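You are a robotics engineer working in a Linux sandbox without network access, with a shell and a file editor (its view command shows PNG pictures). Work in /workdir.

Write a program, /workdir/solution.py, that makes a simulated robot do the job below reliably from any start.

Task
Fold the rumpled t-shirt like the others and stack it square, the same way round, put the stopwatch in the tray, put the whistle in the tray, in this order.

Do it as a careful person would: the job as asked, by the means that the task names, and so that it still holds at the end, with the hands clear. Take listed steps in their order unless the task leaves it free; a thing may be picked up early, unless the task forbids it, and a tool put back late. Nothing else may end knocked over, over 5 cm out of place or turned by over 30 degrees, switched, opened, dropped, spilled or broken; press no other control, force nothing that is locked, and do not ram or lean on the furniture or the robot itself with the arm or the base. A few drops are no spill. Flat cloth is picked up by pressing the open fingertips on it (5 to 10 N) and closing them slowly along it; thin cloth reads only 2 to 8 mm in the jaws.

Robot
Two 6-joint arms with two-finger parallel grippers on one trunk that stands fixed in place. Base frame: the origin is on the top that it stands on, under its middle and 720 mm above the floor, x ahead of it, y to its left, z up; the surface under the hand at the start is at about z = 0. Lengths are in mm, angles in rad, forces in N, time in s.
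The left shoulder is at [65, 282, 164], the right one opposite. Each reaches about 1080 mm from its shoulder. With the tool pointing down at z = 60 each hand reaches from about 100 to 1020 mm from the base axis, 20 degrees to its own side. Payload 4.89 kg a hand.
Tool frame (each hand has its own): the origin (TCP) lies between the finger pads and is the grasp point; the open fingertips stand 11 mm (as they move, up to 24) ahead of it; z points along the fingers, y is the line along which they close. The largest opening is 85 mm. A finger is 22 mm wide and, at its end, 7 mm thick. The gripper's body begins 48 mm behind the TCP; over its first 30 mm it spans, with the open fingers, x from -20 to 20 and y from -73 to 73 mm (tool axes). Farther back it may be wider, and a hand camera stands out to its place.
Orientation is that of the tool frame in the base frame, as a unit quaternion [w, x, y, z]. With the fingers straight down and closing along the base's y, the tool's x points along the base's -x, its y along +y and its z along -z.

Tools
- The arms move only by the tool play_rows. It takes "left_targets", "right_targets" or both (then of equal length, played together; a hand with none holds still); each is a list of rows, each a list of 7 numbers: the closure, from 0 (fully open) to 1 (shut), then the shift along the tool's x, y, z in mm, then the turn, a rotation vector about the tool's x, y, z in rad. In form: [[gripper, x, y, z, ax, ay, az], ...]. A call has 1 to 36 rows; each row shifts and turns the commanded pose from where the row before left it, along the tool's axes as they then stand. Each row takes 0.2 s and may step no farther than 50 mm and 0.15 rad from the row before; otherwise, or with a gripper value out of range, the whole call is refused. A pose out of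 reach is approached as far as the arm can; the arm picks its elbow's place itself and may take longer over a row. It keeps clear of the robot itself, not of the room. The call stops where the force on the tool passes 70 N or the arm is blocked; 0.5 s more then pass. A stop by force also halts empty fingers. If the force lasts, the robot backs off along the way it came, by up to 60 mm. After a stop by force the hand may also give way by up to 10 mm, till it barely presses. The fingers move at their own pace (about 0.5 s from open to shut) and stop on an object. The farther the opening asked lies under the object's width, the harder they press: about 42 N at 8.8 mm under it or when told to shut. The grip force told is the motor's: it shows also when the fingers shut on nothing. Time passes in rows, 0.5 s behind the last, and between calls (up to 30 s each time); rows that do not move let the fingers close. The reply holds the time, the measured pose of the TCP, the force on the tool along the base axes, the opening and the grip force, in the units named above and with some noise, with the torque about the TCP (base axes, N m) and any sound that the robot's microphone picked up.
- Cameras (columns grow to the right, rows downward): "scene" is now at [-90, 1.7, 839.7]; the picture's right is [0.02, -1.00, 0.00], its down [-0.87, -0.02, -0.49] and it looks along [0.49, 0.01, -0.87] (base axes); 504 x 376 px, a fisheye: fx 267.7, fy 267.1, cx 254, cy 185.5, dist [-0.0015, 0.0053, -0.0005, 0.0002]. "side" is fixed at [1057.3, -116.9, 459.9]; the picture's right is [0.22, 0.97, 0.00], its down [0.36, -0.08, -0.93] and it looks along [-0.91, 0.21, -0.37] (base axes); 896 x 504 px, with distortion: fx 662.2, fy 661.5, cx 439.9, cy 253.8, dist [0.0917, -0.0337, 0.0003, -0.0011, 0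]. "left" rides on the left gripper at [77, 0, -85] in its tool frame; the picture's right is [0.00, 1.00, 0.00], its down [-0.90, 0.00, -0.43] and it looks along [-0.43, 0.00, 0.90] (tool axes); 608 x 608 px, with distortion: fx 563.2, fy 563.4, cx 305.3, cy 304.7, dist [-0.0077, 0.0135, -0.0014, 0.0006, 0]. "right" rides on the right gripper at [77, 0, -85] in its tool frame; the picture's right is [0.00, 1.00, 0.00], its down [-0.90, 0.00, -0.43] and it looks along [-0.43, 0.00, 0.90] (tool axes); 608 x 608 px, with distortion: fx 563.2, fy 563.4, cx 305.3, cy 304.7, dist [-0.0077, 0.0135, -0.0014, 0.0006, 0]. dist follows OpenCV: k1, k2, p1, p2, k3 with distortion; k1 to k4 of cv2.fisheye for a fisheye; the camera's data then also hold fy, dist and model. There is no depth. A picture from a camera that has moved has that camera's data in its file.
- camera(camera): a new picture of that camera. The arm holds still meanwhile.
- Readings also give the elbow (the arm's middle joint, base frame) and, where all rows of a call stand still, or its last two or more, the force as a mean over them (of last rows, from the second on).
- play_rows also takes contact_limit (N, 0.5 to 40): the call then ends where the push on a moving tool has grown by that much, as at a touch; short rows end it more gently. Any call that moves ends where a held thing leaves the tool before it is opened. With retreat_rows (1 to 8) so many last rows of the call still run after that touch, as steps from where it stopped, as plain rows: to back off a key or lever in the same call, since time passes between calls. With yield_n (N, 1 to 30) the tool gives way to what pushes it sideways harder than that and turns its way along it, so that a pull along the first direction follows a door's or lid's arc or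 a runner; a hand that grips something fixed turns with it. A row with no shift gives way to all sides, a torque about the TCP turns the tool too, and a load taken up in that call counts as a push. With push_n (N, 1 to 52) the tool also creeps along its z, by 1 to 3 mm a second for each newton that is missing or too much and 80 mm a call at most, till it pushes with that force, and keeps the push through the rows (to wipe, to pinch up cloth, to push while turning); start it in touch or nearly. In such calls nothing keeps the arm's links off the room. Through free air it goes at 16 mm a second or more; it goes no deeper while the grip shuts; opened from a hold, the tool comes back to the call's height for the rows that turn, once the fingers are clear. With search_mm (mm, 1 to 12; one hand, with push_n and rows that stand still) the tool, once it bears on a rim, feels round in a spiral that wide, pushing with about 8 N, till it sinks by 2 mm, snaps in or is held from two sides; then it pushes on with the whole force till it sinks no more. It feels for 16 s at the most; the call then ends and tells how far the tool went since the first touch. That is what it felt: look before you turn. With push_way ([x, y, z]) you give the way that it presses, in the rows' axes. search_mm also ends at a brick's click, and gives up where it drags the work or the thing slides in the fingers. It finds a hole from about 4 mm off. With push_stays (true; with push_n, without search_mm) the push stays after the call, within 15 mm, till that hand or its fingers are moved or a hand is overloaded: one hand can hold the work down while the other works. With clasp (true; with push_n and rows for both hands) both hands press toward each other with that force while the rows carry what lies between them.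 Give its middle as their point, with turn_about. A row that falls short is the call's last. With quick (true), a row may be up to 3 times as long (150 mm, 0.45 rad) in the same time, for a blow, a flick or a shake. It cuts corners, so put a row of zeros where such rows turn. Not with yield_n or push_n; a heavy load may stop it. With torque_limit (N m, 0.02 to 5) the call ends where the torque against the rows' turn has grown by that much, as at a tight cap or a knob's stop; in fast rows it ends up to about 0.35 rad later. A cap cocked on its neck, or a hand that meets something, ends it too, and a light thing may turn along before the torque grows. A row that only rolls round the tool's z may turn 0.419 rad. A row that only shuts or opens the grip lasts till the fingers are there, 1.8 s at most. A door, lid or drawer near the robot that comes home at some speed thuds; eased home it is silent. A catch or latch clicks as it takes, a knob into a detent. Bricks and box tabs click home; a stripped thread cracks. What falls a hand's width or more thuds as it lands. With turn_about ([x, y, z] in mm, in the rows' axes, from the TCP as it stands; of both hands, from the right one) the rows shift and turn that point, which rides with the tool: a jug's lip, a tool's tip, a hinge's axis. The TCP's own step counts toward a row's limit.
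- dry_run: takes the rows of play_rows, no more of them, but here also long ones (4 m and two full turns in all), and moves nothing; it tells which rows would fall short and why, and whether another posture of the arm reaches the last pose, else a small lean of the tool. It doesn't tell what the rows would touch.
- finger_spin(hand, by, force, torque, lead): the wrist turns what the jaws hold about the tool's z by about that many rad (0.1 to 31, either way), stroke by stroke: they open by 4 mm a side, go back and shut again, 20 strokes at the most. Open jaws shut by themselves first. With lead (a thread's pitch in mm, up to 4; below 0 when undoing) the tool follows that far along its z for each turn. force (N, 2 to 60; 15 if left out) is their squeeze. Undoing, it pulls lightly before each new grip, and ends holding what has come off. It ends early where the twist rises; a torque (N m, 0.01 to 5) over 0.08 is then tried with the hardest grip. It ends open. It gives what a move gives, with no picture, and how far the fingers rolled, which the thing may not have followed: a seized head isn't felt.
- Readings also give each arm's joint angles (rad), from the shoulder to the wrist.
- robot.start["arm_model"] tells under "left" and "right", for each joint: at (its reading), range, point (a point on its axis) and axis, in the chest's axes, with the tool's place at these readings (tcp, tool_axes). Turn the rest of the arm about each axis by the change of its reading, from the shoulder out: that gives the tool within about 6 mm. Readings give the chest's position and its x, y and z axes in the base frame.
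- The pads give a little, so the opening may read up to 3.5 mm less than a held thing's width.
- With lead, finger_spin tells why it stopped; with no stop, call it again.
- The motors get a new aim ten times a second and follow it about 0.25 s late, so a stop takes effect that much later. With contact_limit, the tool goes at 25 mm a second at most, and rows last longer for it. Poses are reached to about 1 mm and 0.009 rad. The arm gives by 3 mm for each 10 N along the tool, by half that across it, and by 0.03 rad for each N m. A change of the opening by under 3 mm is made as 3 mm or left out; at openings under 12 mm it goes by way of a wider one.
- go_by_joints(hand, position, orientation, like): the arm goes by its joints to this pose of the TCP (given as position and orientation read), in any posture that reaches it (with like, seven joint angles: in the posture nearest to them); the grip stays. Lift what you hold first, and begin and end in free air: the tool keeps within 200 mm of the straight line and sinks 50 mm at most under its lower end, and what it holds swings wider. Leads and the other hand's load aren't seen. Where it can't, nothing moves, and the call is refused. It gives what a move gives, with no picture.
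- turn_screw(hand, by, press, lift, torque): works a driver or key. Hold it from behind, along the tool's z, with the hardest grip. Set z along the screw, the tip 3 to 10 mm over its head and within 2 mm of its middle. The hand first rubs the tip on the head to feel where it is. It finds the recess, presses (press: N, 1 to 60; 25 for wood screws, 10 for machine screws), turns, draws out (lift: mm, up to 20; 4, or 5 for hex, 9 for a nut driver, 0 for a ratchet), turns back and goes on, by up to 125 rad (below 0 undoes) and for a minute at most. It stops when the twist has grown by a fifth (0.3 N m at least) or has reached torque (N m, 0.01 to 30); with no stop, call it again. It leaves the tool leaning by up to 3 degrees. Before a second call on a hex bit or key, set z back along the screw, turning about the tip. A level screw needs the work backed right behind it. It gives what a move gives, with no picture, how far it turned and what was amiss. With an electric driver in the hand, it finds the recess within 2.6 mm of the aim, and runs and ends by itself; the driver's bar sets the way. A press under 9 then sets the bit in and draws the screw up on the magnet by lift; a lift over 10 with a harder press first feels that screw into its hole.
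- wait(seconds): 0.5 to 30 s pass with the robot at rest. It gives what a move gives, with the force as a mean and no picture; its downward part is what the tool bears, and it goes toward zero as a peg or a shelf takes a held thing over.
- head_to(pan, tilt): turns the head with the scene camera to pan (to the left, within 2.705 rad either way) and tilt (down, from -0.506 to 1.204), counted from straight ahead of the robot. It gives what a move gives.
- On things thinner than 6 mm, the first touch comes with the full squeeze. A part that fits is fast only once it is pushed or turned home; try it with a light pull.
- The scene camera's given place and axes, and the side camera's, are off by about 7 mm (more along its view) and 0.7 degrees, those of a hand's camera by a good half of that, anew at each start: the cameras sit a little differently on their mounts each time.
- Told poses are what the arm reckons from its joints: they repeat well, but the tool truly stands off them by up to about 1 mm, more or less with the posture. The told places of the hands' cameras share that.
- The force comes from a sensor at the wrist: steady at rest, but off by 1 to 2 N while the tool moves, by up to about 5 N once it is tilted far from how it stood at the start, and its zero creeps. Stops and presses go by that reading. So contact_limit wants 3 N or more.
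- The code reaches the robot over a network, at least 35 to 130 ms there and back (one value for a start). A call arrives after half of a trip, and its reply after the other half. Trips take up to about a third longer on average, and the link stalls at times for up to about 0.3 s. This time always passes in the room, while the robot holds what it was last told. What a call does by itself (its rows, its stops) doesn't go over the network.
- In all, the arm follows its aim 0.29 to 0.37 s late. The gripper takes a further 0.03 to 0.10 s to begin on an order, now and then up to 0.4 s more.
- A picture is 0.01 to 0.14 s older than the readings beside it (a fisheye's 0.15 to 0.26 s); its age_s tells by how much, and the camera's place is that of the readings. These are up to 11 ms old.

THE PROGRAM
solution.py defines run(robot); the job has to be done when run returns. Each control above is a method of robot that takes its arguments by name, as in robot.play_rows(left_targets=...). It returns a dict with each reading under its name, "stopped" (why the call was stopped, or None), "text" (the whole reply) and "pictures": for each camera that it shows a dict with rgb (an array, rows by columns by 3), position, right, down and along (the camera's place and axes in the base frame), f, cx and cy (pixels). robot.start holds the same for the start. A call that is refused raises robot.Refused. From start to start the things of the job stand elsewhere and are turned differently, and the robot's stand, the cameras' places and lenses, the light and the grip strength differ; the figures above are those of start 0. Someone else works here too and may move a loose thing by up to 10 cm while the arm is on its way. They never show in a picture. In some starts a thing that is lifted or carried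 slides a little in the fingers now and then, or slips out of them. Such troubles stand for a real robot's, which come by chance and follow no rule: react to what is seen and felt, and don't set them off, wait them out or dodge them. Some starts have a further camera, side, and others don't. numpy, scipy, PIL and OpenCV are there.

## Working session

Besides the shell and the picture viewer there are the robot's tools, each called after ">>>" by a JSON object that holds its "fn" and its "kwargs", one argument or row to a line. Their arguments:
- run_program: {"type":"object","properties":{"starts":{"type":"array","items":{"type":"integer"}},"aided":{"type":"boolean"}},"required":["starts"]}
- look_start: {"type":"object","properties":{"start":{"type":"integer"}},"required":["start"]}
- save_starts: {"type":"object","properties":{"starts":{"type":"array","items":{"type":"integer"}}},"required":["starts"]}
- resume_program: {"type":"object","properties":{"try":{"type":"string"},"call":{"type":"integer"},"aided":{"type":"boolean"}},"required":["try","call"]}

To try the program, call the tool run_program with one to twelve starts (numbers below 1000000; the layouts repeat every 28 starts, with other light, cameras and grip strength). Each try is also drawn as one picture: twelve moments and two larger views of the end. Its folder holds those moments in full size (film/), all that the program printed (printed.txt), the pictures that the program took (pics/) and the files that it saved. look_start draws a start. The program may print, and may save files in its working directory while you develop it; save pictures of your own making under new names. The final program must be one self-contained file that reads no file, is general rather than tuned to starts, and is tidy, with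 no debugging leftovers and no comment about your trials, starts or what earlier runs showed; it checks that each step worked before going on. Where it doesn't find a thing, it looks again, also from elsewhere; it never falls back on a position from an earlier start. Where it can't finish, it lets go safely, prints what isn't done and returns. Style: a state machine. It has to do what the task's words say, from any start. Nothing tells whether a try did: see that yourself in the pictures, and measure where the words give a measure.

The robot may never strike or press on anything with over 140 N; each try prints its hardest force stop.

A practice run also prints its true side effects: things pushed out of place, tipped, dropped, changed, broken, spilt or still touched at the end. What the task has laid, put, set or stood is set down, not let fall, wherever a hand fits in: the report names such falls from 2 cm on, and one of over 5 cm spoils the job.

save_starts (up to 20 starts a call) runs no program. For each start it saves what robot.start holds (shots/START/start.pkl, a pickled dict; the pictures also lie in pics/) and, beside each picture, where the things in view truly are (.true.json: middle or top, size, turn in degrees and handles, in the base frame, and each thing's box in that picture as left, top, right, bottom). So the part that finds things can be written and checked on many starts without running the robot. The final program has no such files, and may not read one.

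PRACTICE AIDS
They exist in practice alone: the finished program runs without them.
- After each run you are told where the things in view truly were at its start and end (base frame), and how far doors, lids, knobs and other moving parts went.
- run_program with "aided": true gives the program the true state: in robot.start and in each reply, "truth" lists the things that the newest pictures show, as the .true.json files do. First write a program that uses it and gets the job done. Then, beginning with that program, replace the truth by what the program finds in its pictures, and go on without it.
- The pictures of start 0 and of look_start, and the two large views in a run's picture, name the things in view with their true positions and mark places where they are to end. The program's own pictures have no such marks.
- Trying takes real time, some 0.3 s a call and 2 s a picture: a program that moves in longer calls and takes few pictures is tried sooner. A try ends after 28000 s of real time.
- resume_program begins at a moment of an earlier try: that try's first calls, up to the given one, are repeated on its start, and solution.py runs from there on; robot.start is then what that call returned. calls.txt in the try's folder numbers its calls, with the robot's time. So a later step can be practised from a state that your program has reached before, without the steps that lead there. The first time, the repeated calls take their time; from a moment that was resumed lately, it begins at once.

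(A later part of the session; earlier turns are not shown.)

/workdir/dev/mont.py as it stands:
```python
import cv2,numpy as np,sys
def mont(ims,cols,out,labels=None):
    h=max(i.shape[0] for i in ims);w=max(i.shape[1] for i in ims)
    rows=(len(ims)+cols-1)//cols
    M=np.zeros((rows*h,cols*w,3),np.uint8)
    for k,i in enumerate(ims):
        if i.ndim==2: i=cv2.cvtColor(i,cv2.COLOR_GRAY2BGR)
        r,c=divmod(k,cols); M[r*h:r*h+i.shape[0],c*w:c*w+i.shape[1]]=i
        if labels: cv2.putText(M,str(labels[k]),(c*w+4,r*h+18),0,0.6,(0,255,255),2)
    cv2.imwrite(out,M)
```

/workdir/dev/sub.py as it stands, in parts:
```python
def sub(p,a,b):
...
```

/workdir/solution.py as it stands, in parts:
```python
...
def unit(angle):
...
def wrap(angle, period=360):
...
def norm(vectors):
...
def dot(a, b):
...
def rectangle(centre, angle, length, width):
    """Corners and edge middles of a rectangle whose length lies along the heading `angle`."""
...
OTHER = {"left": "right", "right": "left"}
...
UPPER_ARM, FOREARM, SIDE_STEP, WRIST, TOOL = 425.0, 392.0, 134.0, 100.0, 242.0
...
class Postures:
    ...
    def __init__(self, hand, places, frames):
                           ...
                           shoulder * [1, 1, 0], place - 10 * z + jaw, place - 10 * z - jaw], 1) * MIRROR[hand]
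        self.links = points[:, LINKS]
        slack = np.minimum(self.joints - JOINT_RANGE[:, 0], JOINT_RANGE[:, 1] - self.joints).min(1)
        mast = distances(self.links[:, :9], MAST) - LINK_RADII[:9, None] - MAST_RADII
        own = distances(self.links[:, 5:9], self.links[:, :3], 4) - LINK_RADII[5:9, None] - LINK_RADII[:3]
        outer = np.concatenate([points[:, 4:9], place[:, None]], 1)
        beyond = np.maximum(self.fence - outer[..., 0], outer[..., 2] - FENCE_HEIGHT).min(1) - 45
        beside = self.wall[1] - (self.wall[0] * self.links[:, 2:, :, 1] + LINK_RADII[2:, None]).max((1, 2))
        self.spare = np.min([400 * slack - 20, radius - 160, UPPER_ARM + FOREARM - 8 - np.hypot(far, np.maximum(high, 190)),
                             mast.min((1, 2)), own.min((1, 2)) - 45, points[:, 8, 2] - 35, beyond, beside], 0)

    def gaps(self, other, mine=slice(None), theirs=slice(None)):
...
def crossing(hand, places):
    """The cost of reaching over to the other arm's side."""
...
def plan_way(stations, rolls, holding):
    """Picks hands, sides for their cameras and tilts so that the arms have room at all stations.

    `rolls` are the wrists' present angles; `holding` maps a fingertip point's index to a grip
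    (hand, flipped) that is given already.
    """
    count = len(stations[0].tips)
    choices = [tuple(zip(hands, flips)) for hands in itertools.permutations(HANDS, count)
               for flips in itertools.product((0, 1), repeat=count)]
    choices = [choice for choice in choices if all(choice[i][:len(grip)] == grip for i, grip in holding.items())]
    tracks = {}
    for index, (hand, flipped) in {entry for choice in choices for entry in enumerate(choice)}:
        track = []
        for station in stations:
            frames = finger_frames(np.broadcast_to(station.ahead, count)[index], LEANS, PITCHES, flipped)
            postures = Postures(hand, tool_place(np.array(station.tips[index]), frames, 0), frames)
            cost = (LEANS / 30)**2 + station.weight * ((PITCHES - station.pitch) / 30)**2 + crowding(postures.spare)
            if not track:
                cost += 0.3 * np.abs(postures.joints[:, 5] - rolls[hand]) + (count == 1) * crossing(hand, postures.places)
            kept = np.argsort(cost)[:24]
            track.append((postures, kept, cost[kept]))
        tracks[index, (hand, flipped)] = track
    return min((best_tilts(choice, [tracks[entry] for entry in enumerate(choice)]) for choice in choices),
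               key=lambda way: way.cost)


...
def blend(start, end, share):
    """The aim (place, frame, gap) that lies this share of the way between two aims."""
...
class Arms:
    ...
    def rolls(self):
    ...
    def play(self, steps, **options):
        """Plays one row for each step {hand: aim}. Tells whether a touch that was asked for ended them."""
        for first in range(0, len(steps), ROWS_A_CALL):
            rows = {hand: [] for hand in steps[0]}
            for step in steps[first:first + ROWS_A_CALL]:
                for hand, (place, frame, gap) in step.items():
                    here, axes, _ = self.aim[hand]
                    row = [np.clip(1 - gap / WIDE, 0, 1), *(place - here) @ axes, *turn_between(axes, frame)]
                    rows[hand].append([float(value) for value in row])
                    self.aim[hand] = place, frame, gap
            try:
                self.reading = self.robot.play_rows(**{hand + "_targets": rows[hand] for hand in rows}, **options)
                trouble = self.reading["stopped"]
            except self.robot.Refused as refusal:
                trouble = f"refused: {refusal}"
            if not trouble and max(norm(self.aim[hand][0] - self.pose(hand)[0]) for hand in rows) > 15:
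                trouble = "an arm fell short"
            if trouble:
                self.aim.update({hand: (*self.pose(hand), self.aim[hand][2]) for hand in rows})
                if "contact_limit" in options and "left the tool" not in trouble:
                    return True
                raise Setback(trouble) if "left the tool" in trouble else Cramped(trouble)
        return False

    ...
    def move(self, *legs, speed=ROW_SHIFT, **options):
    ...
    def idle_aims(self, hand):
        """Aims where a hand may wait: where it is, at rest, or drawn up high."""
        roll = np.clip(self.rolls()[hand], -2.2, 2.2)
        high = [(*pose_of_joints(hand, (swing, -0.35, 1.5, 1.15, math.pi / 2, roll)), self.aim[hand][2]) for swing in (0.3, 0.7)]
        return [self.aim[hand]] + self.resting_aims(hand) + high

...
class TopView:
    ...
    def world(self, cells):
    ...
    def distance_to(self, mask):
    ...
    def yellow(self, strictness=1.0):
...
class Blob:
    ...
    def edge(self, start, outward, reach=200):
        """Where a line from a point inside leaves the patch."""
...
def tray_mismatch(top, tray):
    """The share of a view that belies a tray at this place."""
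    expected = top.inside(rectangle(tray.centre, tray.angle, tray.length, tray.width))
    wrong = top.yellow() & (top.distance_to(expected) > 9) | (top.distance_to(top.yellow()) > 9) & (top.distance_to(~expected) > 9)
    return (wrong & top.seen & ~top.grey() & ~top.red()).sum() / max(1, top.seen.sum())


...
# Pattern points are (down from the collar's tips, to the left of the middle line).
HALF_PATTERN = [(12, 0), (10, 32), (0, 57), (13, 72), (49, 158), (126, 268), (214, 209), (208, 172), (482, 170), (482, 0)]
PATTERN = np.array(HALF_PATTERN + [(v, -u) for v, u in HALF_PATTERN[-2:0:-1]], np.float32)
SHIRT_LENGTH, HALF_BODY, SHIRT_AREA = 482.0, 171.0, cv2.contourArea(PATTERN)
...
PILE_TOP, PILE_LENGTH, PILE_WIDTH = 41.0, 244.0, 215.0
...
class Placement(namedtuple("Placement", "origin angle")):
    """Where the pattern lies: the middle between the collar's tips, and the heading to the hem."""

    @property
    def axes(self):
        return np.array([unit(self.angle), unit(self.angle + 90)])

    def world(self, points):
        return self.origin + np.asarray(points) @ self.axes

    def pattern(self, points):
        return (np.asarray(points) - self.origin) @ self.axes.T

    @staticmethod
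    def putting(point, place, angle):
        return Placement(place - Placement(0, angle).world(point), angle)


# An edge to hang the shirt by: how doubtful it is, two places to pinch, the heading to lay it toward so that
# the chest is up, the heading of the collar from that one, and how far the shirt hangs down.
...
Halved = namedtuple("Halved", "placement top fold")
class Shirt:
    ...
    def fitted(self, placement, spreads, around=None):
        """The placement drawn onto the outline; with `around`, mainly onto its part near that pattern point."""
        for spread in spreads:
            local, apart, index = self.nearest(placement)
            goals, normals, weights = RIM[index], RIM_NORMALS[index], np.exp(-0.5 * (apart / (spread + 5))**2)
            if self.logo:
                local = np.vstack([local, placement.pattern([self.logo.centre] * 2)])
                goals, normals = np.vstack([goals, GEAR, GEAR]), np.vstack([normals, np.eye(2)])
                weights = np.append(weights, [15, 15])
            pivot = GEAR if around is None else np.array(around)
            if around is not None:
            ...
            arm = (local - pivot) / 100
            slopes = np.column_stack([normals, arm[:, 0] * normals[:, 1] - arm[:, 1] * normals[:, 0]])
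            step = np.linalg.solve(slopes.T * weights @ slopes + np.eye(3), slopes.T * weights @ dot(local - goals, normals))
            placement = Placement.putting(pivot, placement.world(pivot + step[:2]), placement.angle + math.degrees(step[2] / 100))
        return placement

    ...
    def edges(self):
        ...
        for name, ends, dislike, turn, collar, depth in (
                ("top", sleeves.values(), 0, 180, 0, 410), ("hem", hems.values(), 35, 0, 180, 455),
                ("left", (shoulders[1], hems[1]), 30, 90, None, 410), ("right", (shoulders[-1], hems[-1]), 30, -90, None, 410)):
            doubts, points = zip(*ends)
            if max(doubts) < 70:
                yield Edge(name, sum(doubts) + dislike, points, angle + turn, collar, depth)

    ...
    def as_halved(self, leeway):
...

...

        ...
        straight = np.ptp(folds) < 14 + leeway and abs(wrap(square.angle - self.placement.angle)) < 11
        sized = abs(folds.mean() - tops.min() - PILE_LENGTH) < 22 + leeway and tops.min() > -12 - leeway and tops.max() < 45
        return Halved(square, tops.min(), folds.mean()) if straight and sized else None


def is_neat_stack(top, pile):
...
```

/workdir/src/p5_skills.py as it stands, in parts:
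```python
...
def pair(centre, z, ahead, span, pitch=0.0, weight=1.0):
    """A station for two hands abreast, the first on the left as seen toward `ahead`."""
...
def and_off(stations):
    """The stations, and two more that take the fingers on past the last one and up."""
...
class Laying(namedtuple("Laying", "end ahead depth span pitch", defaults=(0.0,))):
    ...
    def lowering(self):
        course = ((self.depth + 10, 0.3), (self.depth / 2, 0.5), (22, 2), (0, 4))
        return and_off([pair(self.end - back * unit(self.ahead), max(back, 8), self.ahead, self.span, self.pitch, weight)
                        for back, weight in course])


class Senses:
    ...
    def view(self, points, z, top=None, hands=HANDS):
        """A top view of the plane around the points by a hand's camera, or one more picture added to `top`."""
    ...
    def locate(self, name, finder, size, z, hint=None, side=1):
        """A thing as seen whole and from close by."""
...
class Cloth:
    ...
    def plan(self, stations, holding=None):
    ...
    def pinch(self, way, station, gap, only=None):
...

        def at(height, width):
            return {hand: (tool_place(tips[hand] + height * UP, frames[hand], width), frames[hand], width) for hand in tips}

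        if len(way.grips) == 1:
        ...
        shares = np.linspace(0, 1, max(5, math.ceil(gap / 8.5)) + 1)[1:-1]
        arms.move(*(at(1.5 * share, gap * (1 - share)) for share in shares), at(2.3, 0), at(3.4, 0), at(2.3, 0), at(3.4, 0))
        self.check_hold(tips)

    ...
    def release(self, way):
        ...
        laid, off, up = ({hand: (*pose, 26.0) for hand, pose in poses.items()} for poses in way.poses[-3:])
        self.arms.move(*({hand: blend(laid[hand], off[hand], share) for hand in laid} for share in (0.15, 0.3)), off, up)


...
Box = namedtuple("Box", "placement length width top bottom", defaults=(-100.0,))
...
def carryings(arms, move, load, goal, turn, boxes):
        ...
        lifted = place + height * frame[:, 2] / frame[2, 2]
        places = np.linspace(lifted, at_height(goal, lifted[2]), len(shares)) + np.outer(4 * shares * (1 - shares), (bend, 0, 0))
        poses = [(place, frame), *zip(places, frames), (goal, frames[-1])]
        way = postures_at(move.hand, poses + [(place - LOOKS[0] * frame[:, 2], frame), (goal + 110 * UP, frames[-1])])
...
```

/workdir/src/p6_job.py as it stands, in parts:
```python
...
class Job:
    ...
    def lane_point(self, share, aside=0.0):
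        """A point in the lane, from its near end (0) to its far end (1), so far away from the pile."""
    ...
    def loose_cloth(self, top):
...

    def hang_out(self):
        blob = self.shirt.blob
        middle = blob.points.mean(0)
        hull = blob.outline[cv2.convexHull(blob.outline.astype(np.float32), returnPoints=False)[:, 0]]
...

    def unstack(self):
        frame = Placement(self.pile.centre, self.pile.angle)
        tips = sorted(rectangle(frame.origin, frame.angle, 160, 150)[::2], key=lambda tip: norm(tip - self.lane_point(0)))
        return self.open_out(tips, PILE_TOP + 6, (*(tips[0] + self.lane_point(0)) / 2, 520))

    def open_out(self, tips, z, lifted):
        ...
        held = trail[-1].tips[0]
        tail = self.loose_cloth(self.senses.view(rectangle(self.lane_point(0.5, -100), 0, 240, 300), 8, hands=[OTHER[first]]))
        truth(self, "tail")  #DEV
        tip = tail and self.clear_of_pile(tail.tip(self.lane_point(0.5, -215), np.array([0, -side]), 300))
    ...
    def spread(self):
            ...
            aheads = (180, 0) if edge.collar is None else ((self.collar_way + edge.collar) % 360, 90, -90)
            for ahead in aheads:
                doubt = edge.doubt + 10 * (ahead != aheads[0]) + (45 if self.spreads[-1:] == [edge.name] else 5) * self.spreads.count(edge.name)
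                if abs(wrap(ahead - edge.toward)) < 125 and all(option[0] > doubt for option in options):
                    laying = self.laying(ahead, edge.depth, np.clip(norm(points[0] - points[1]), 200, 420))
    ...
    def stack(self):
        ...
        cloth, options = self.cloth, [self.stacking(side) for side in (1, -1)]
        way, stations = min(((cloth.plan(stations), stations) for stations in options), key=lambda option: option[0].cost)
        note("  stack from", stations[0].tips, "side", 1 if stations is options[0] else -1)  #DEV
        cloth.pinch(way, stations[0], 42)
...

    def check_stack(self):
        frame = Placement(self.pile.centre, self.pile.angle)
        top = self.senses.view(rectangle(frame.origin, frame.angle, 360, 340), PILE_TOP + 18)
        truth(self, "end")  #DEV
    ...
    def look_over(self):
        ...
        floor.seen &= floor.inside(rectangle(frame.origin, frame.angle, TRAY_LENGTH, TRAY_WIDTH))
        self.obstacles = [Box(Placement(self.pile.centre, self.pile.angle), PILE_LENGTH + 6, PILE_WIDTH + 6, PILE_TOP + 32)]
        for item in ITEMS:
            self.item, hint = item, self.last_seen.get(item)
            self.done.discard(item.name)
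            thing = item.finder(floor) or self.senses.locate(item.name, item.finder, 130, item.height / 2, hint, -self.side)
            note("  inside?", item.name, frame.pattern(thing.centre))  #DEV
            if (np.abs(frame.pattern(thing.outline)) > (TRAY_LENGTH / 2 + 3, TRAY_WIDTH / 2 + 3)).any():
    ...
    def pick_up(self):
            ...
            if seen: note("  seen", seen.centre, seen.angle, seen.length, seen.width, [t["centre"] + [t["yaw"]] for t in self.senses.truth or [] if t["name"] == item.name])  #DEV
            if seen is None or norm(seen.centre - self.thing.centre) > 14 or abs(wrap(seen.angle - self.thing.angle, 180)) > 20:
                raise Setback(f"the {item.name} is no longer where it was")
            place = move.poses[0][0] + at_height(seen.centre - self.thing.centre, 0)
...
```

```bash
cd /workdir && PYTHONPATH=dev:$PYTHONPATH python3 - <<'E'
from ed import *
sub('p1','''        self.spare = np.min([400 * slack - 20, radius - 160, UPPER_ARM + FOREARM - 8 - np.hypot(far, np.maximum(high, 190)),
                             mast.min((1, 2)), own.min((1, 2)) - 45, points[:, 8, 2] - 35, beyond, beside], 0)
''','''        reach = UPPER_ARM + FOREARM - 8 - np.hypot(far, np.maximum(high, 190))
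        self.spare = np.min([400 * slack - 20, radius - 160, reach, mast.min((1, 2)), own.min((1, 2)) - 45,
                             points[:, 8, 2] - 35, beyond, beside], 0)
''')
sub('p1','''                cost += 0.3 * np.abs(postures.joints[:, 5] - rolls[hand]) + (count == 1) * crossing(hand, postures.places)
''','''                cost += 0.3 * np.abs(postures.joints[:, 5] - rolls[hand])
                cost += (count == 1) * crossing(hand, postures.places)
''')
sub('p2','''self.aim[hand][2]) for swing in (0.3, 0.7)]''','''self.aim[hand][2])
                for swing in (0.3, 0.7)]''')
sub('p3','''    wrong = top.yellow() & (top.distance_to(expected) > 9) | (top.distance_to(top.yellow()) > 9) & (top.distance_to(~expected) > 9)
    return (wrong & top.seen''','''    stray = top.yellow() & (top.distance_to(expected) > 9)
    missing = (top.distance_to(top.yellow()) > 9) & (top.distance_to(~expected) > 9)
    return ((stray | missing) & top.seen''')
sub('p4','(214, 209), (208, 172), (482, 170), (482, 0)]','(214, 209), (208, 172),\n                (482, 170), (482, 0)]')
sub('p4','''            step = np.linalg.solve(slopes.T * weights @ slopes + np.eye(3), slopes.T * weights @ dot(local - goals, normals))
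            placement = Placement.putting(pivot, placement.world(pivot + step[:2]), placement.angle + math.degrees(step[2] / 100))
''','''            weighted = slopes.T * weights
            step = np.linalg.solve(weighted @ slopes + np.eye(3), weighted @ dot(local - goals, normals))
            angle = placement.angle + math.degrees(step[2] / 100)
            placement = Placement.putting(pivot, placement.world(pivot + step[:2]), angle)
''')
sub('p4','''                ("top", sleeves.values(), 0, 180, 0, 410), ("hem", hems.values(), 35, 0, 180, 455),
                ("left", (shoulders[1], hems[1]), 30, 90, None, 410), ("right", (shoulders[-1], hems[-1]), 30, -90, None, 410)):
''','''                ("top", sleeves.values(), 0, 180, 0, 410),
                ("hem", hems.values(), 35, 0, 180, 455),
                ("left", (shoulders[1], hems[1]), 30, 90, None, 410),
                ("right", (shoulders[-1], hems[-1]), 30, -90, None, 410)):
''')
sub('p4','''        sized = abs(folds.mean() - tops.min() - PILE_LENGTH) < 22 + leeway and tops.min() > -12 - leeway and tops.max() < 45
        return Halved(square, tops.min(), folds.mean()) if straight and sized else None
''','''        sized = abs(folds.mean() - tops.min() - PILE_LENGTH) < 22 + leeway
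        flush = tops.min() > -12 - leeway and tops.max() < 45
        return Halved(square, tops.min(), folds.mean()) if straight and sized and flush else None
''')
sub('p5','''        return and_off([pair(self.end - back * unit(self.ahead), max(back, 8), self.ahead, self.span, self.pitch, weight)
                        for back, weight in course])
''','''        end, ahead = self.end, self.ahead
        return and_off([pair(end - back * unit(ahead), max(back, 8), ahead, self.span, self.pitch, weight)
                        for back, weight in course])
''')
sub('p5','''frames[hand], width), frames[hand], width) for hand in tips}''','''frames[hand], width), frames[hand], width)
                    for hand in tips}''')
sub('p5','''        arms.move(*(at(1.5 * share, gap * (1 - share)) for share in shares), at(2.3, 0), at(3.4, 0), at(2.3, 0), at(3.4, 0))
''','''        closing = [at(1.5 * share, gap * (1 - share)) for share in shares]
        arms.move(*closing, *(at(height, 0) for height in (2.3, 3.4, 2.3, 3.4)))
''')
sub('p5','''        self.arms.move(*({hand: blend(laid[hand], off[hand], share) for hand in laid} for share in (0.15, 0.3)), off, up)
''','''        opening = [{hand: blend(laid[hand], off[hand], share) for hand in laid} for share in (0.15, 0.3)]
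        self.arms.move(*opening, off, up)
''')
sub('p5','''len(shares)) + np.outer(4 * shares * (1 - shares), (bend, 0, 0))''','''len(shares))
        places += np.outer(4 * shares * (1 - shares), (bend, 0, 0))''')
sub('p6','''        frame = Placement(self.pile.centre, self.pile.angle)
        tips = sorted(rectangle(frame.origin, frame.angle, 160, 150)[::2], key=lambda tip: norm(tip - self.lane_point(0)))
''','''        """Takes a badly stacked shirt off the pile, to fold it anew."""
        corners = rectangle(self.pile.centre, self.pile.angle, 160, 150)[::2]
        tips = sorted(corners, key=lambda tip: norm(tip - self.lane_point(0)))
''')
sub('p6','''    def hang_out(self):
''','''    def hang_out(self):
        """Opens the heap out, beginning with the corner that sticks out farthest."""
''')
sub('p6','''    def check_stack(self):
''','''    def check_stack(self):
        """Looks at the pile from above; a shirt that isn't neat is folded anew."""
''')
sub('p6','''        tail = self.loose_cloth(self.senses.view(rectangle(self.lane_point(0.5, -100), 0, 240, 300), 8, hands=[OTHER[first]]))
''','''        trailing = rectangle(self.lane_point(0.5, -100), 0, 240, 300)
        tail = self.loose_cloth(self.senses.view(trailing, 8, hands=[OTHER[first]]))
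''')
sub('p6','''            for ahead in aheads:
                doubt = edge.doubt + 10 * (ahead != aheads[0]) + (45 if self.spreads[-1:] == [edge.name] else 5) * self.spreads.count(edge.name)
''','''            repeated = (45 if self.spreads[-1:] == [edge.name] else 5) * self.spreads.count(edge.name)
            for ahead in aheads:
                doubt = edge.doubt + 10 * (ahead != aheads[0]) + repeated
''')
sub('p6','''        way, stations = min(((cloth.plan(stations), stations) for stations in options), key=lambda option: option[0].cost)
''','''        way, stations = min(zip(map(cloth.plan, options), options), key=lambda option: option[0].cost)
''')
sub('p6','''        self.obstacles = [Box(Placement(self.pile.centre, self.pile.angle), PILE_LENGTH + 6, PILE_WIDTH + 6, PILE_TOP + 32)]
''','''        self.obstacles = [Box(Placement.of(self.pile), PILE_LENGTH + 6, PILE_WIDTH + 6, PILE_TOP + 32)]
''')
sub('p6','''            thing = item.finder(floor) or self.senses.locate(item.name, item.finder, 130, item.height / 2, hint, -self.side)
''','''            thing = (item.finder(floor)
                     or self.senses.locate(item.name, item.finder, 130, item.height / 2, hint, -self.side))
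''')
sub('p6','''            if seen is None or norm(seen.centre - self.thing.centre) > 14 or abs(wrap(seen.angle - self.thing.angle, 180)) > 20:
''','''            if (seen is None or norm(seen.centre - self.thing.centre) > 14
                    or abs(wrap(seen.angle - self.thing.angle, 180)) > 20):
''')
sub('p4','''    @staticmethod
    def putting(''','''    @staticmethod
    def of(blob):
        return Placement(blob.centre, blob.angle)

    @staticmethod
    def putting(''')
sub('p4','"""Where the pattern lies: the middle between the collar\'s tips, and the heading to the hem."""','"""A frame on the table. The pattern\'s has its origin between the collar\'s tips and heads to the hem."""')
import re
for f in ('src/p5_skills.py','src/p6_job.py'):
    s=open(f).read(); s=re.sub(r'Placement\(([\w.]+)\.centre, \1\.angle\)',r'Placement.of(\1)',s); open(f,'w').write(s)
E
python3 dev/build.py final; awk 'length>120' solution.py; sed -n 1,32p solution.py; sed -n '/^# -* the job/,/def withdraw/p' solution.py; sed -n '/the small things/,$p' solution.py; cp -r src src_045
```

```text
1675 lines
"""Folds the rumpled t-shirt onto its pile, then puts the stopwatch and the whistle in the tray.

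Lengths are in mm and headings in degrees, in the base frame. A pose is (position, rotation matrix).
"""
import contextlib
import itertools
import math
from collections import Counter, namedtuple

import cv2
import numpy as np
from scipy.spatial import cKDTree
from scipy.spatial.transform import Rotation


class Setback(Exception):
    """A step didn't go as planned."""


class Cramped(Setback):
    """The arms didn't get to where they were sent."""


class NoWay(Cramped):
    """The arms didn't set out, for lack of a free way."""


def unit(angle):
    return np.array([math.cos(math.radians(angle)), math.sin(math.radians(angle))])


def heading(vector):
# ---------------------------------------------------------------- the job

GOALS = {"t-shirt": "neatly on its pile", "stopwatch": "in the tray", "whistle": "in the tray"}

# For each state: how often it may be entered, and the state that follows a setback in it.
STATES = {
    "survey": (3, "survey"),
    "inspect": (30, "inspect"),
    "hang_out": (7, "inspect"),
    "spread": (16, "inspect"),
    "halve": (8, "inspect"),
    "stack": (5, "inspect"),
    "pat_down": (5, "check_stack"),
    "check_stack": (8, "check_stack"),
    "unstack": (3, "inspect"),
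    "look_over": (16, "look_over"),
    "pick_up": (12, "look_over"),
    "set_down": (12, "look_over"),
}


class Job:
    """A state machine: each state does one step, checks it and names the state that follows."""

    def __init__(self, robot):
        self.arms = Arms(robot)
        self.senses = Senses(robot, self.arms)
        self.cloth = Cloth(self.arms)
        self.entered = Counter()
        self.done = set()
        self.side = self.table_side = self.lane = self.collar_way = None
        self.pile = self.shirt = self.halved = self.shirt_area = None
        self.spreads, self.trailed, self.folded = [], False, False
        self.tray = self.item = self.thing = self.obstacles = self.move = None
        self.last_seen, self.biases = {}, {item: Counter() for item in ITEMS}

    def run(self):
        state = "survey"
        while state != "done" and self.entered[state] < STATES[state][0]:
            self.entered[state] += 1
            try:
                state = getattr(self, state)()
            except (Setback, ValueError, IndexError, cv2.error, self.arms.robot.Refused) as setback:
                print(f"Setback in {state}: {setback}")
                self.let_go()
                if isinstance(setback, Cramped):
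                    self.withdraw()
                state = STATES[state][1]
        self.withdraw()
        for name, goal in GOALS.items():
            if name not in self.done:
                print(f"Not done: the {name} isn't {goal}")

    def withdraw(self):
    # -------- the small things

    def look_over(self):
        """Looks into the tray, and finds the first thing that isn't in it yet."""
        self.tray = self.senses.locate("tray", find_tray, 210, TRAY_RIM, self.tray and self.tray.centre, -self.side)
        frame = Placement.of(self.tray)
        floor = self.tray.top.at_level(TRAY_FLOOR + 14)
        floor.seen &= floor.inside(rectangle(frame.origin, frame.angle, TRAY_LENGTH, TRAY_WIDTH))
        self.obstacles = [Box(Placement.of(self.pile), PILE_LENGTH + 6, PILE_WIDTH + 6, PILE_TOP + 32)]
        for item in ITEMS:
            self.item, hint = item, self.last_seen.get(item)
            self.done.discard(item.name)
            thing = (item.finder(floor)
                     or self.senses.locate(item.name, item.finder, 130, item.height / 2, hint, -self.side))
            if (np.abs(frame.pattern(thing.outline)) > (TRAY_LENGTH / 2 + 3, TRAY_WIDTH / 2 + 3)).any():
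                self.thing = thing
                return "pick_up"
            self.done.add(item.name)
            self.obstacles.append(Box(Placement.of(thing), thing.length, thing.width, TRAY_FLOOR + 20))
        return "done"

    def pick_up(self):
        """Comes down over the thing, looking again on the way, and grips it."""
        arms, item = self.arms, self.item
        self.move = move = plan_move(arms, item, self.thing, self.tray, self.obstacles, self.biases[item])
        hand, frame = move.hand, move.poses[0][1]
        place, gap = move.poses[0][0], move.grip.gap
        self.biases[item].update({move.manner: 6, move.grip: 2})
        for distance in LOOKS:
            arms.travel({hand: (place - distance * frame[:, 2], frame, WIDE), OTHER[hand]: move.idle})
            top = TopView(self.thing.centre - 170, self.thing.centre + 170, 1.0, item.height / 2)
            seen = item.finder(top.add(self.senses.picture(hand)))
            self.last_seen[item] = (seen or self.thing).centre
            if (seen is None or norm(seen.centre - self.thing.centre) > 14
                    or abs(wrap(seen.angle - self.thing.angle, 180)) > 20):
                raise Setback(f"the {item.name} is no longer where it was")
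            place = move.poses[0][0] + at_height(seen.centre - self.thing.centre, 0)
        arms.move({hand: (place - 38 * frame[:, 2], frame, gap)}, {hand: (place - 30 * frame[:, 2], frame, gap)})
        if arms.move({hand: (place, frame, gap)}, contact_limit=6.0) and norm(arms.aim[hand][0] - place) > 5:
            raise Setback(f"the fingers met something above the {item.name}")
        arms.move(arms.shifted([hand], gap=move.grip.width + 6), arms.shifted([hand], gap=0))
        self.check_grip()
        return "set_down"

    def check_grip(self):
        if not self.move.grip.least < self.arms.opening(self.move.hand) < self.move.grip.width + 1.7:
            raise Setback(f"the {self.item.name} isn't well in the hand")

    def set_down(self):
        """Carries the thing low to the tray, lowers it till it bears on the floor, and lets go."""
        arms, hand = self.arms, self.move.hand
        _, *way, (place, frame) = self.move.poses
        arms.carry([{hand: pose} for pose in way], speed=30, sway=2)
        self.check_grip()
        top = TopView(self.tray.centre - 170, self.tray.centre + 170, 1.0, TRAY_RIM).add(self.senses.picture(hand))
        if tray_mismatch(top, self.tray) > 0.12 * self.entered["set_down"]:
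            raise Setback("the tray is no longer where it was")
        touched = arms.move({hand: (place - 3 * UP, frame)}, contact_limit=4.0)
        if arms.aim[hand][0][2] > place[2] + 16:
            raise Setback(f"the {self.item.name} met something above the tray's floor")
        gap = min(WIDE, arms.opening(hand) + 13)
        arms.move(arms.shifted([hand], 0.8 * UP * touched), arms.shifted([hand], 0.8 * UP * touched, gap),
                  *(arms.shifted([hand], z * UP, gap) for z in (4, 20, 110)))
        self.last_seen[self.item] = place[:2]
        return "look_over"


def run(robot):
    Job(robot).run()
```

>>> {"fn": "run_program", "kwargs": {
  "starts": [1000,1001,1002,1003,1004,1005,1006,1007,1008,1009,1010,1011]
}}

```text
start 1000: the program ran to its end; ended at 231 s after 109 calls; force stops 0; side effects: none; picture: runs/045_start1000/film.png
truly, at the start (base frame, mm): rumpled team t-shirt middle [380.0, -98.0, 26.0], its own corners (two of the hem, then the upper outer ends) [[436.0, -76.0, 6.0], [409.0, -123.0, 2.0], [372.0, -64.0, 1.0], [378.0, -244.0, 7.0]], the middle of its top edge [339.0, -135.0, 2.0], 20% lying open; stopwatch middle [214.0, 32.0, 10.0], turned 102.0 degrees; match tray top [216.0, 324.0, 4.0], turned 70.0 degrees; whistle middle [337.0, 527.0, 9.0], turned -118.0 degrees; folded team t-shirt middle [511.0, 256.0, 31.0], turned 99.0 degrees; folded team t-shirt middle [500.0, 245.0, 10.0], turned 96.0 degrees
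truly, at the end (base frame, mm): rumpled team t-shirt middle [529.0, 256.0, 52.0], its own corners (two of the hem, then the upper outer ends) [[419.0, 199.0, 43.0], [431.0, 255.0, 43.0], [528.0, 238.0, 42.0], [491.0, 244.0, 44.0]], the middle of its top edge [406.0, 241.0, 46.0], 30% lying open; stopwatch middle [228.0, 352.0, 14.0], turned 70.0 degrees; match tray top [216.0, 324.0, 4.0], turned 70.0 degrees; whistle middle [197.0, 300.0, 13.0], turned 152.0 degrees; folded team t-shirt middle [511.0, 256.0, 31.0], turned 99.0 degrees; folded team t-shirt middle [500.0, 245.0, 10.0], turned 96.0 degrees; tray middle [216.0, 324.0, 15.0], turned 70.0 degrees

start 1001: the program ran to its end; ended at 269 s after 118 calls; force stops 0; side effects: none; picture: runs/045_start1001/film.png
truly, at the start (base frame, mm): rumpled team t-shirt middle [399.0, -196.0, 26.0], its own corners (two of the hem, then the upper outer ends) [[453.0, -171.0, 6.0], [429.0, -219.0, 2.0], [388.0, -163.0, 1.0], [407.0, -342.0, 7.0]], the middle of its top edge [361.0, -236.0, 2.0], 20% lying open; stopwatch middle [119.0, 62.0, 10.0], turned 70.0 degrees; match tray top [208.0, 227.0, 4.0], turned 4.0 degrees; whistle middle [340.0, 378.0, 9.0], turned -169.0 degrees; folded team t-shirt middle [499.0, 71.0, 31.0], turned 99.0 degrees; folded team t-shirt middle [488.0, 59.0, 10.0], turned 96.0 degrees
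truly, at the end (base frame, mm): rumpled team t-shirt middle [496.0, 74.0, 53.0], its own corners (two of the hem, then the upper outer ends) [[387.0, 14.0, 41.0], [378.0, 84.0, 42.0], [483.0, 57.0, 53.0], [466.0, 111.0, 42.0]], the middle of its top edge [377.0, 46.0, 47.0], 28% lying open; stopwatch middle [237.0, 221.0, 14.0], turned 94.0 degrees; match tray top [208.0, 227.0, 4.0], turned 4.0 degrees; whistle middle [166.0, 230.0, 13.0], turned 85.0 degrees; folded team t-shirt middle [499.0, 71.0, 31.0], turned 99.0 degrees; folded team t-shirt middle [488.0, 59.0, 10.0], turned 96.0 degrees; tray middle [208.0, 227.0, 15.0], turned 4.0 degrees
Setback in pick_up: the stopwatch is no longer where it was

start 1002: the program ran to its end; ended at 253 s after 108 calls; force stops 0; side effects: none; picture: runs/045_start1002/film.png
truly, at the start (base frame, mm): rumpled team t-shirt middle [440.0, -216.0, 26.0], its own corners (two of the hem, then the upper outer ends) [[481.0, -172.0, 6.0], [476.0, -226.0, 2.0], [418.0, -189.0, 1.0], [502.0, -348.0, 7.0]], the middle of its top edge [420.0, -267.0, 2.0], 20% lying open; stopwatch middle [220.0, 366.0, 10.0], turned -115.0 degrees; match tray top [233.0, 213.0, 4.0], turned -177.0 degrees; whistle middle [355.0, 433.0, 9.0], turned 41.0 degrees; folded team t-shirt middle [511.0, 162.0, 31.0], turned 83.0 degrees; folded team t-shirt middle [502.0, 166.0, 10.0], turned 81.0 degrees
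truly, at the end (base frame, mm): rumpled team t-shirt middle [522.0, 158.0, 51.0], its own corners (two of the hem, then the upper outer ends) [[396.0, 123.0, 43.0], [414.0, 202.0, 43.0], [495.0, 130.0, 42.0], [503.0, 194.0, 47.0]], the middle of its top edge [400.0, 169.0, 46.0], 29% lying open; stopwatch middle [200.0, 214.0, 14.0], turned -87.0 degrees; match tray top [233.0, 213.0, 4.0], turned -177.0 degrees; whistle middle [270.0, 225.0, 13.0], turned 40.0 degrees; folded team t-shirt middle [511.0, 162.0, 31.0], turned 83.0 degrees; folded team t-shirt middle [502.0, 166.0, 10.0], turned 81.0 degrees; tray middle [233.0, 213.0, 15.0], turned -177.0 degrees

start 1003: the program ran to its end; ended at 242 s after 110 calls; force stops 0; side effects: none; picture: runs/045_start1003/film.png
truly, at the start (base frame, mm): rumpled team t-shirt middle [384.0, -223.0, 26.0], its own corners (two of the hem, then the upper outer ends) [[444.0, -215.0, 6.0], [406.0, -254.0, 2.0], [384.0, -188.0, 1.0], [348.0, -365.0, 7.0]], the middle of its top edge [336.0, -250.0, 2.0], 20% lying open; stopwatch middle [239.0, 52.0, 10.0], turned -110.0 degrees; match tray top [214.0, 295.0, 4.0], turned -121.0 degrees; whistle middle [417.0, 308.0, 9.0], turned 25.0 degrees; folded team t-shirt middle [497.0, 53.0, 31.0], turned 109.0 degrees; folded team t-shirt middle [488.0, 41.0, 10.0], turned 107.0 degrees
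truly, at the end (base frame, mm): rumpled team t-shirt middle [506.0, 66.0, 52.0], its own corners (two of the hem, then the upper outer ends) [[391.0, 13.0, 43.0], [361.0, 86.0, 36.0], [507.0, 43.0, 50.0], [478.0, 102.0, 42.0]], the middle of its top edge [407.0, 10.0, 57.0], 29% lying open; stopwatch middle [230.0, 328.0, 14.0], turned -32.0 degrees; match tray top [214.0, 295.0, 4.0], turned -121.0 degrees; whistle middle [204.0, 273.0, 13.0], turned 123.0 degrees; folded team t-shirt middle [497.0, 53.0, 31.0], turned 109.0 degrees; folded team t-shirt middle [488.0, 41.0, 10.0], turned 107.0 degrees; tray middle [214.0, 295.0, 15.0], turned -121.0 degrees

start 1004: the program ran to its end; ended at 239 s after 109 calls; force stops 0; side effects: none; picture: runs/045_start1004/film.png
truly, at the start (base frame, mm): rumpled team t-shirt middle [365.0, -316.0, 26.0], its own corners (two of the hem, then the upper outer ends) [[418.0, -287.0, 6.0], [396.0, -337.0, 2.0], [353.0, -283.0, 1.0], [381.0, -461.0, 7.0]], the middle of its top edge [329.0, -357.0, 2.0], 20% lying open; stopwatch middle [118.0, 60.0, 10.0], turned -130.0 degrees; match tray top [227.0, 273.0, 4.0], turned -87.0 degrees; whistle middle [420.0, 301.0, 9.0], turned 107.0 degrees; folded team t-shirt middle [480.0, 94.0, 31.0], turned 100.0 degrees; folded team t-shirt middle [468.0, 82.0, 10.0], turned 97.0 degrees
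truly, at the end (base frame, mm): rumpled team t-shirt middle [480.0, 98.0, 54.0], its own corners (two of the hem, then the upper outer ends) [[366.0, 78.0, 43.0], [359.0, 118.0, 43.0], [486.0, 68.0, 50.0], [451.0, 131.0, 42.0]], the middle of its top edge [362.0, 71.0, 62.0], 28% lying open; stopwatch middle [227.0, 242.0, 14.0], turned -177.0 degrees; match tray top [227.0, 273.0, 4.0], turned -87.0 degrees; whistle middle [235.0, 320.0, 13.0], turned 86.0 degrees; folded team t-shirt middle [480.0, 95.0, 31.0], turned 100.0 degrees; folded team t-shirt middle [468.0, 82.0, 10.0], turned 97.0 degrees; tray middle [227.0, 273.0, 15.0], turned -87.0 degrees

start 1005: the program ran to its end; ended at 245 s after 116 calls; force stops 0; side effects: none; picture: runs/045_start1005/film.png
truly, at the start (base frame, mm): rumpled team t-shirt middle [334.0, -298.0, 26.0], its own corners (two of the hem, then the upper outer ends) [[390.0, -279.0, 6.0], [361.0, -324.0, 2.0], [326.0, -264.0, 1.0], [325.0, -444.0, 7.0]], the middle of its top edge [291.0, -333.0, 2.0], 20% lying open; stopwatch middle [188.0, 11.0, 10.0], turned 58.0 degrees; match tray top [206.0, 267.0, 4.0], turned -51.0 degrees; whistle middle [362.0, 400.0, 9.0], turned -130.0 degrees; folded team t-shirt middle [525.0, 163.0, 31.0], turned 93.0 degrees; folded team t-shirt middle [515.0, 157.0, 10.0], turned 90.0 degrees; tray middle [206.0, 267.0, 15.0], turned -51.0 degrees
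truly, at the end (base frame, mm): rumpled team t-shirt middle [538.0, 165.0, 52.0], its own corners (two of the hem, then the upper outer ends) [[427.0, 116.0, 43.0], [418.0, 203.0, 44.0], [531.0, 139.0, 47.0], [505.0, 192.0, 42.0]], the middle of its top edge [415.0, 153.0, 48.0], 29% lying open; stopwatch middle [221.0, 245.0, 14.0], turned 39.0 degrees; match tray top [206.0, 267.0, 4.0], turned -51.0 degrees; whistle middle [174.0, 291.0, 13.0], turned -119.0 degrees; folded team t-shirt middle [525.0, 163.0, 31.0], turned 93.0 degrees; folded team t-shirt middle [515.0, 157.0, 10.0], turned 90.0 degrees; tray middle [206.0, 267.0, 15.0], turned -51.0 degrees

start 1006: the program ran to its end; ended at 295 s after 130 calls; force stops 0; side effects: none; picture: runs/045_start1006/film.png
truly, at the start (base frame, mm): rumpled team t-shirt middle [308.0, -240.0, 26.0], its own corners (two of the hem, then the upper outer ends) [[366.0, -227.0, 6.0], [332.0, -269.0, 2.0], [304.0, -206.0, 1.0], [283.0, -384.0, 7.0]], the middle of its top edge [262.0, -271.0, 2.0], 20% lying open; stopwatch middle [206.0, -65.0, 10.0], turned 98.0 degrees; match tray top [209.0, 219.0, 4.0], turned 126.0 degrees; whistle middle [340.0, 362.0, 9.0], turned 105.0 degrees; folded team t-shirt middle [501.0, 176.0, 31.0], turned 85.0 degrees; folded team t-shirt middle [492.0, 178.0, 10.0], turned 82.0 degrees; tray middle [209.0, 219.0, 15.0], turned 126.0 degrees
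truly, at the end (base frame, mm): rumpled team t-shirt middle [513.0, 175.0, 53.0], its own corners (two of the hem, then the upper outer ends) [[392.0, 160.0, 43.0], [399.0, 223.0, 43.0], [495.0, 145.0, 50.0], [498.0, 213.0, 42.0]], the middle of its top edge [394.0, 174.0, 56.0], 28% lying open; stopwatch middle [223.0, 195.0, 14.0], turned 36.0 degrees; match tray top [209.0, 219.0, 4.0], turned 126.0 degrees; whistle middle [199.0, 264.0, 13.0], turned 104.0 degrees; folded team t-shirt middle [501.0, 176.0, 31.0], turned 85.0 degrees; folded team t-shirt middle [492.0, 178.0, 10.0], turned 82.0 degrees; tray middle [209.0, 219.0, 15.0], turned 126.0 degrees
Setback in set_down: stopped in row 6 (right hand): the held thing left the tool; the commanded pose is now the measured one

start 1007: the program ran to its end; ended at 294 s after 135 calls; force stops 0; side effects: none; picture: runs/045_start1007/film.png
truly, at the start (base frame, mm): rumpled team t-shirt middle [392.0, -307.0, 26.0], its own corners (two of the hem, then the upper outer ends) [[437.0, -268.0, 6.0], [427.0, -321.0, 2.0], [372.0, -278.0, 1.0], [438.0, -445.0, 7.0]], the middle of its top edge [366.0, -356.0, 2.0], 21% lying open; stopwatch middle [230.0, 423.0, 10.0], turned -67.0 degrees; match tray top [224.0, 269.0, 4.0], turned 94.0 degrees; whistle middle [404.0, 403.0, 9.0], turned -63.0 degrees; folded team t-shirt middle [501.0, 165.0, 31.0], turned 104.0 degrees; folded team t-shirt middle [490.0, 152.0, 10.0], turned 101.0 degrees
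truly, at the end (base frame, mm): rumpled team t-shirt middle [502.0, 175.0, 52.0], its own corners (two of the hem, then the upper outer ends) [[409.0, 117.0, 43.0], [372.0, 178.0, 49.0], [480.0, 147.0, 56.0], [482.0, 208.0, 42.0]], the middle of its top edge [390.0, 139.0, 48.0], 28% lying open; stopwatch middle [220.0, 239.0, 14.0], turned -176.0 degrees; match tray top [224.0, 269.0, 4.0], turned 94.0 degrees; whistle middle [200.0, 316.0, 13.0], turned 91.0 degrees; folded team t-shirt middle [501.0, 165.0, 31.0], turned 104.0 degrees; folded team t-shirt middle [490.0, 152.0, 10.0], turned 101.0 degrees; tray middle [224.0, 269.0, 15.0], turned 94.0 degrees
Setback in set_down: the tray is no longer where it was
Setback in pick_up: the whistle is no longer where it was

start 1008: the program ran to its end; ended at 235 s after 110 calls; force stops 0; side effects: none; picture: runs/045_start1008/film.png
truly, at the start (base frame, mm): rumpled team t-shirt middle [376.0, -319.0, 26.0], its own corners (two of the hem, then the upper outer ends) [[434.0, -306.0, 6.0], [400.0, -348.0, 2.0], [372.0, -285.0, 1.0], [353.0, -464.0, 7.0]], the middle of its top edge [330.0, -350.0, 2.0], 21% lying open; stopwatch middle [206.0, 53.0, 10.0], turned 140.0 degrees; match tray top [214.0, 258.0, 4.0], turned -90.0 degrees; whistle middle [421.0, 385.0, 9.0], turned -13.0 degrees; folded team t-shirt middle [493.0, 163.0, 31.0], turned 107.0 degrees; folded team t-shirt middle [484.0, 150.0, 10.0], turned 104.0 degrees; tray middle [214.0, 258.0, 15.0], turned -90.0 degrees
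truly, at the end (base frame, mm): rumpled team t-shirt middle [499.0, 175.0, 52.0], its own corners (two of the hem, then the upper outer ends) [[409.0, 121.0, 43.0], [378.0, 172.0, 49.0], [495.0, 140.0, 51.0], [458.0, 208.0, 42.0]], the middle of its top edge [380.0, 140.0, 45.0], 29% lying open; stopwatch middle [209.0, 231.0, 14.0], turned -180.0 degrees; match tray top [214.0, 258.0, 4.0], turned -90.0 degrees; whistle middle [226.0, 296.0, 13.0], turned -67.0 degrees; folded team t-shirt middle [493.0, 163.0, 31.0], turned 107.0 degrees; folded team t-shirt middle [484.0, 150.0, 10.0], turned 104.0 degrees; tray middle [214.0, 258.0, 15.0], turned -90.0 degrees

start 1009: the program ran to its end; ended at 249 s after 107 calls; force stops 0; side effects: none; picture: runs/045_start1009/film.png
truly, at the start (base frame, mm): rumpled team t-shirt middle [348.0, -226.0, 26.0], its own corners (two of the hem, then the upper outer ends) [[407.0, -215.0, 6.0], [371.0, -256.0, 2.0], [345.0, -192.0, 1.0], [319.0, -369.0, 7.0]], the middle of its top edge [301.0, -255.0, 2.0], 20% lying open; stopwatch middle [106.0, -37.0, 10.0], turned -33.0 degrees; match tray top [220.0, 288.0, 4.0], turned 127.0 degrees; whistle middle [433.0, 413.0, 9.0], turned 94.0 degrees; folded team t-shirt middle [493.0, 157.0, 31.0], turned 91.0 degrees; folded team t-shirt middle [484.0, 152.0, 10.0], turned 89.0 degrees; tray middle [220.0, 288.0, 15.0], turned 127.0 degrees
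truly, at the end (base frame, mm): rumpled team t-shirt middle [519.0, 168.0, 52.0], its own corners (two of the hem, then the upper outer ends) [[403.0, 131.0, 43.0], [449.0, 162.0, 43.0], [501.0, 144.0, 42.0], [485.0, 198.0, 62.0]], the middle of its top edge [392.0, 156.0, 45.0], 31% lying open; stopwatch middle [204.0, 312.0, 14.0], turned -144.0 degrees; match tray top [220.0, 288.0, 4.0], turned 127.0 degrees; whistle middle [247.0, 252.0, 13.0], turned -62.0 degrees; folded team t-shirt middle [493.0, 157.0, 31.0], turned 91.0 degrees; folded team t-shirt middle [484.0, 152.0, 10.0], turned 89.0 degrees; tray middle [220.0, 288.0, 15.0], turned 127.0 degrees

start 1010: the program ran to its end; ended at 252 s after 112 calls; force stops 0; side effects: none; picture: runs/045_start1010/film.png
truly, at the start (base frame, mm): rumpled team t-shirt middle [207.0, 187.0, 26.0], its own corners (two of the hem, then the upper outer ends) [[160.0, 150.0, 6.0], [173.0, 202.0, 2.0], [225.0, 157.0, 1.0], [166.0, 327.0, 7.0]], the middle of its top edge [235.0, 234.0, 2.0], 20% lying open; stopwatch middle [253.0, -133.0, 10.0], turned -4.0 degrees; match tray top [304.0, -290.0, 4.0], turned -92.0 degrees; whistle middle [301.0, -439.0, 9.0], turned -87.0 degrees; leaflet middle [727.0, 50.0, 133.0], turned 90.0 degrees
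truly, at the end (base frame, mm): rumpled team t-shirt middle [36.0, -197.0, 53.0], its own corners (two of the hem, then the upper outer ends) [[-16.0, -257.0, 51.0], [73.0, -164.0, 55.0], [103.0, -147.0, 42.0], [58.0, -208.0, 61.0]], the middle of its top edge [184.0, -186.0, 43.0], 31% lying open; stopwatch middle [307.0, -264.0, 14.0], turned -3.0 degrees; match tray top [304.0, -290.0, 4.0], turned -92.0 degrees; whistle middle [315.0, -333.0, 13.0], turned -22.0 degrees; leaflet middle [727.0, 50.0, 133.0], turned 90.0 degrees

start 1011: the program ran to its end; ended at 239 s after 113 calls; force stops 0; side effects: none; picture: runs/045_start1011/film.png
truly, at the start (base frame, mm): rumpled team t-shirt middle [352.0, -155.0, 26.0], its own corners (two of the hem, then the upper outer ends) [[405.0, -128.0, 6.0], [382.0, -177.0, 2.0], [339.0, -123.0, 1.0], [365.0, -301.0, 7.0]], the middle of its top edge [315.0, -197.0, 2.0], 21% lying open; stopwatch middle [95.0, 99.0, 10.0], turned 172.0 degrees; match tray top [246.0, 340.0, 4.0], turned 88.0 degrees; whistle middle [397.0, 486.0, 9.0], turned -125.0 degrees; folded team t-shirt middle [526.0, 261.0, 31.0], turned 93.0 degrees; folded team t-shirt middle [517.0, 256.0, 10.0], turned 90.0 degrees; tray middle [246.0, 340.0, 15.0], turned 88.0 degrees
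truly, at the end (base frame, mm): rumpled team t-shirt middle [534.0, 260.0, 52.0], its own corners (two of the hem, then the upper outer ends) [[432.0, 223.0, 43.0], [423.0, 288.0, 43.0], [516.0, 222.0, 42.0], [499.0, 291.0, 59.0]], the middle of its top edge [410.0, 254.0, 43.0], 29% lying open; stopwatch middle [247.0, 312.0, 14.0], turned -2.0 degrees; match tray top [246.0, 340.0, 4.0], turned 88.0 degrees; whistle middle [249.0, 384.0, 13.0], turned 175.0 degrees; folded team t-shirt middle [526.0, 261.0, 31.0], turned 93.0 degrees; folded team t-shirt middle [517.0, 256.0, 10.0], turned 90.0 degrees; tray middle [246.0, 340.0, 15.0], turned 88.0 degrees
```

```bash
cd /workdir; ls runs/045_start1000 runs/045_start1000/pics runs/045_start1000/film | head -100 | tr '\n' ' '; cat runs/045_start1000/pics/$(ls runs/045_start1000/pics | grep json | tail -1); cat dev/lay.py dev/off.py
```

```text
runs/045_start1000: calls.txt film film.png pics printed.txt solution.py  runs/045_start1000/film: 00_0s.png 01_9s.png 02_30s.png 03_48s.png 04_69s.png 05_86s.png 06_106s.png 07_129s.png 08_156s.png 09_171s.png 10_204s.png 11_231s.png  runs/045_start1000/pics: 000_left.json 000_left.png 000_right.json 000_right.png 000_scene.json 000_scene.png 000_side.json 000_side.png 002_scene.json 002_scene.png 004_left.json 004_left.png 005_scene.json 005_scene.png 007_scene.json 007_scene.png 009_right.json 009_right.png 020_left.json 020_left.png 040_right.json 040_right.png 056_right.json 056_right.png 058_right.json 058_right.png 070_right.json 070_right.png 073_left.json 073_left.png 093_left.json 093_left.png 094_scene.json 094_scene.png 096_right.json 096_right.png 098_right.json 098_right.png 099_scene.json 099_scene.png 101_left.json 101_left.png 104_right.json 104_right.png 106_right.json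 106_right.png 112_right.json 112_right.png 116_right.json 116_right.png 117_scene.json 117_scene.png 119_left.json 119_left.png 121_left.json 121_left.png 123_left.json 123_left.png 129_left.json 129_left.png 134_left.json 134_left.png {"position": [215.7, 322.6, 319.5], "right": [0.5012, 0.8653, 0.0031], "down": [0.8653, -0.5012, -0.0023], "along": [-0.0004, 0.0038, -1.0], "f": 563.2, "cx": 305.3, "cy": 304.7, "fy": 563.4, "dist": [-0.0077, 0.0135, -0.0014, 0.0006, 0], "model": "radial", "age_s": 0.028}import json,glob
def layout(s):
    T={}
    for f in glob.glob(f'/workdir/shots/{s}/pics/*.true.json'):
        for t in json.load(open(f))['things']:
            n=t['name']
            if n=='folded team t-shirt' and t['centre'][2]<20: continue
            T[n[:4]]=t; t.setdefault('centre',t.get('top'))
    return T
import sys,glob; sys.path.insert(0,'/workdir/dev')
from sol import *
from mont import mont
def pic(run,n):
    f=glob.glob(f'/workdir/runs/{run}/p{n:03d}*')[0]; d=pickle.load(open(f,'rb'))
    p=Picture.__new__(Picture); vars(p).update(d['vars']); p.truth={t['name'][:4]:t for t in (d['truth'] or [])[::-1]}; return p
def img(top): return np.ascontiguousarray(np.clip(top.rgb[...,::-1]*1.3,0,255).astype(np.uint8))
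def up(im): return np.ascontiguousarray(im.transpose(1,0,2)[::-1,::-1])
```

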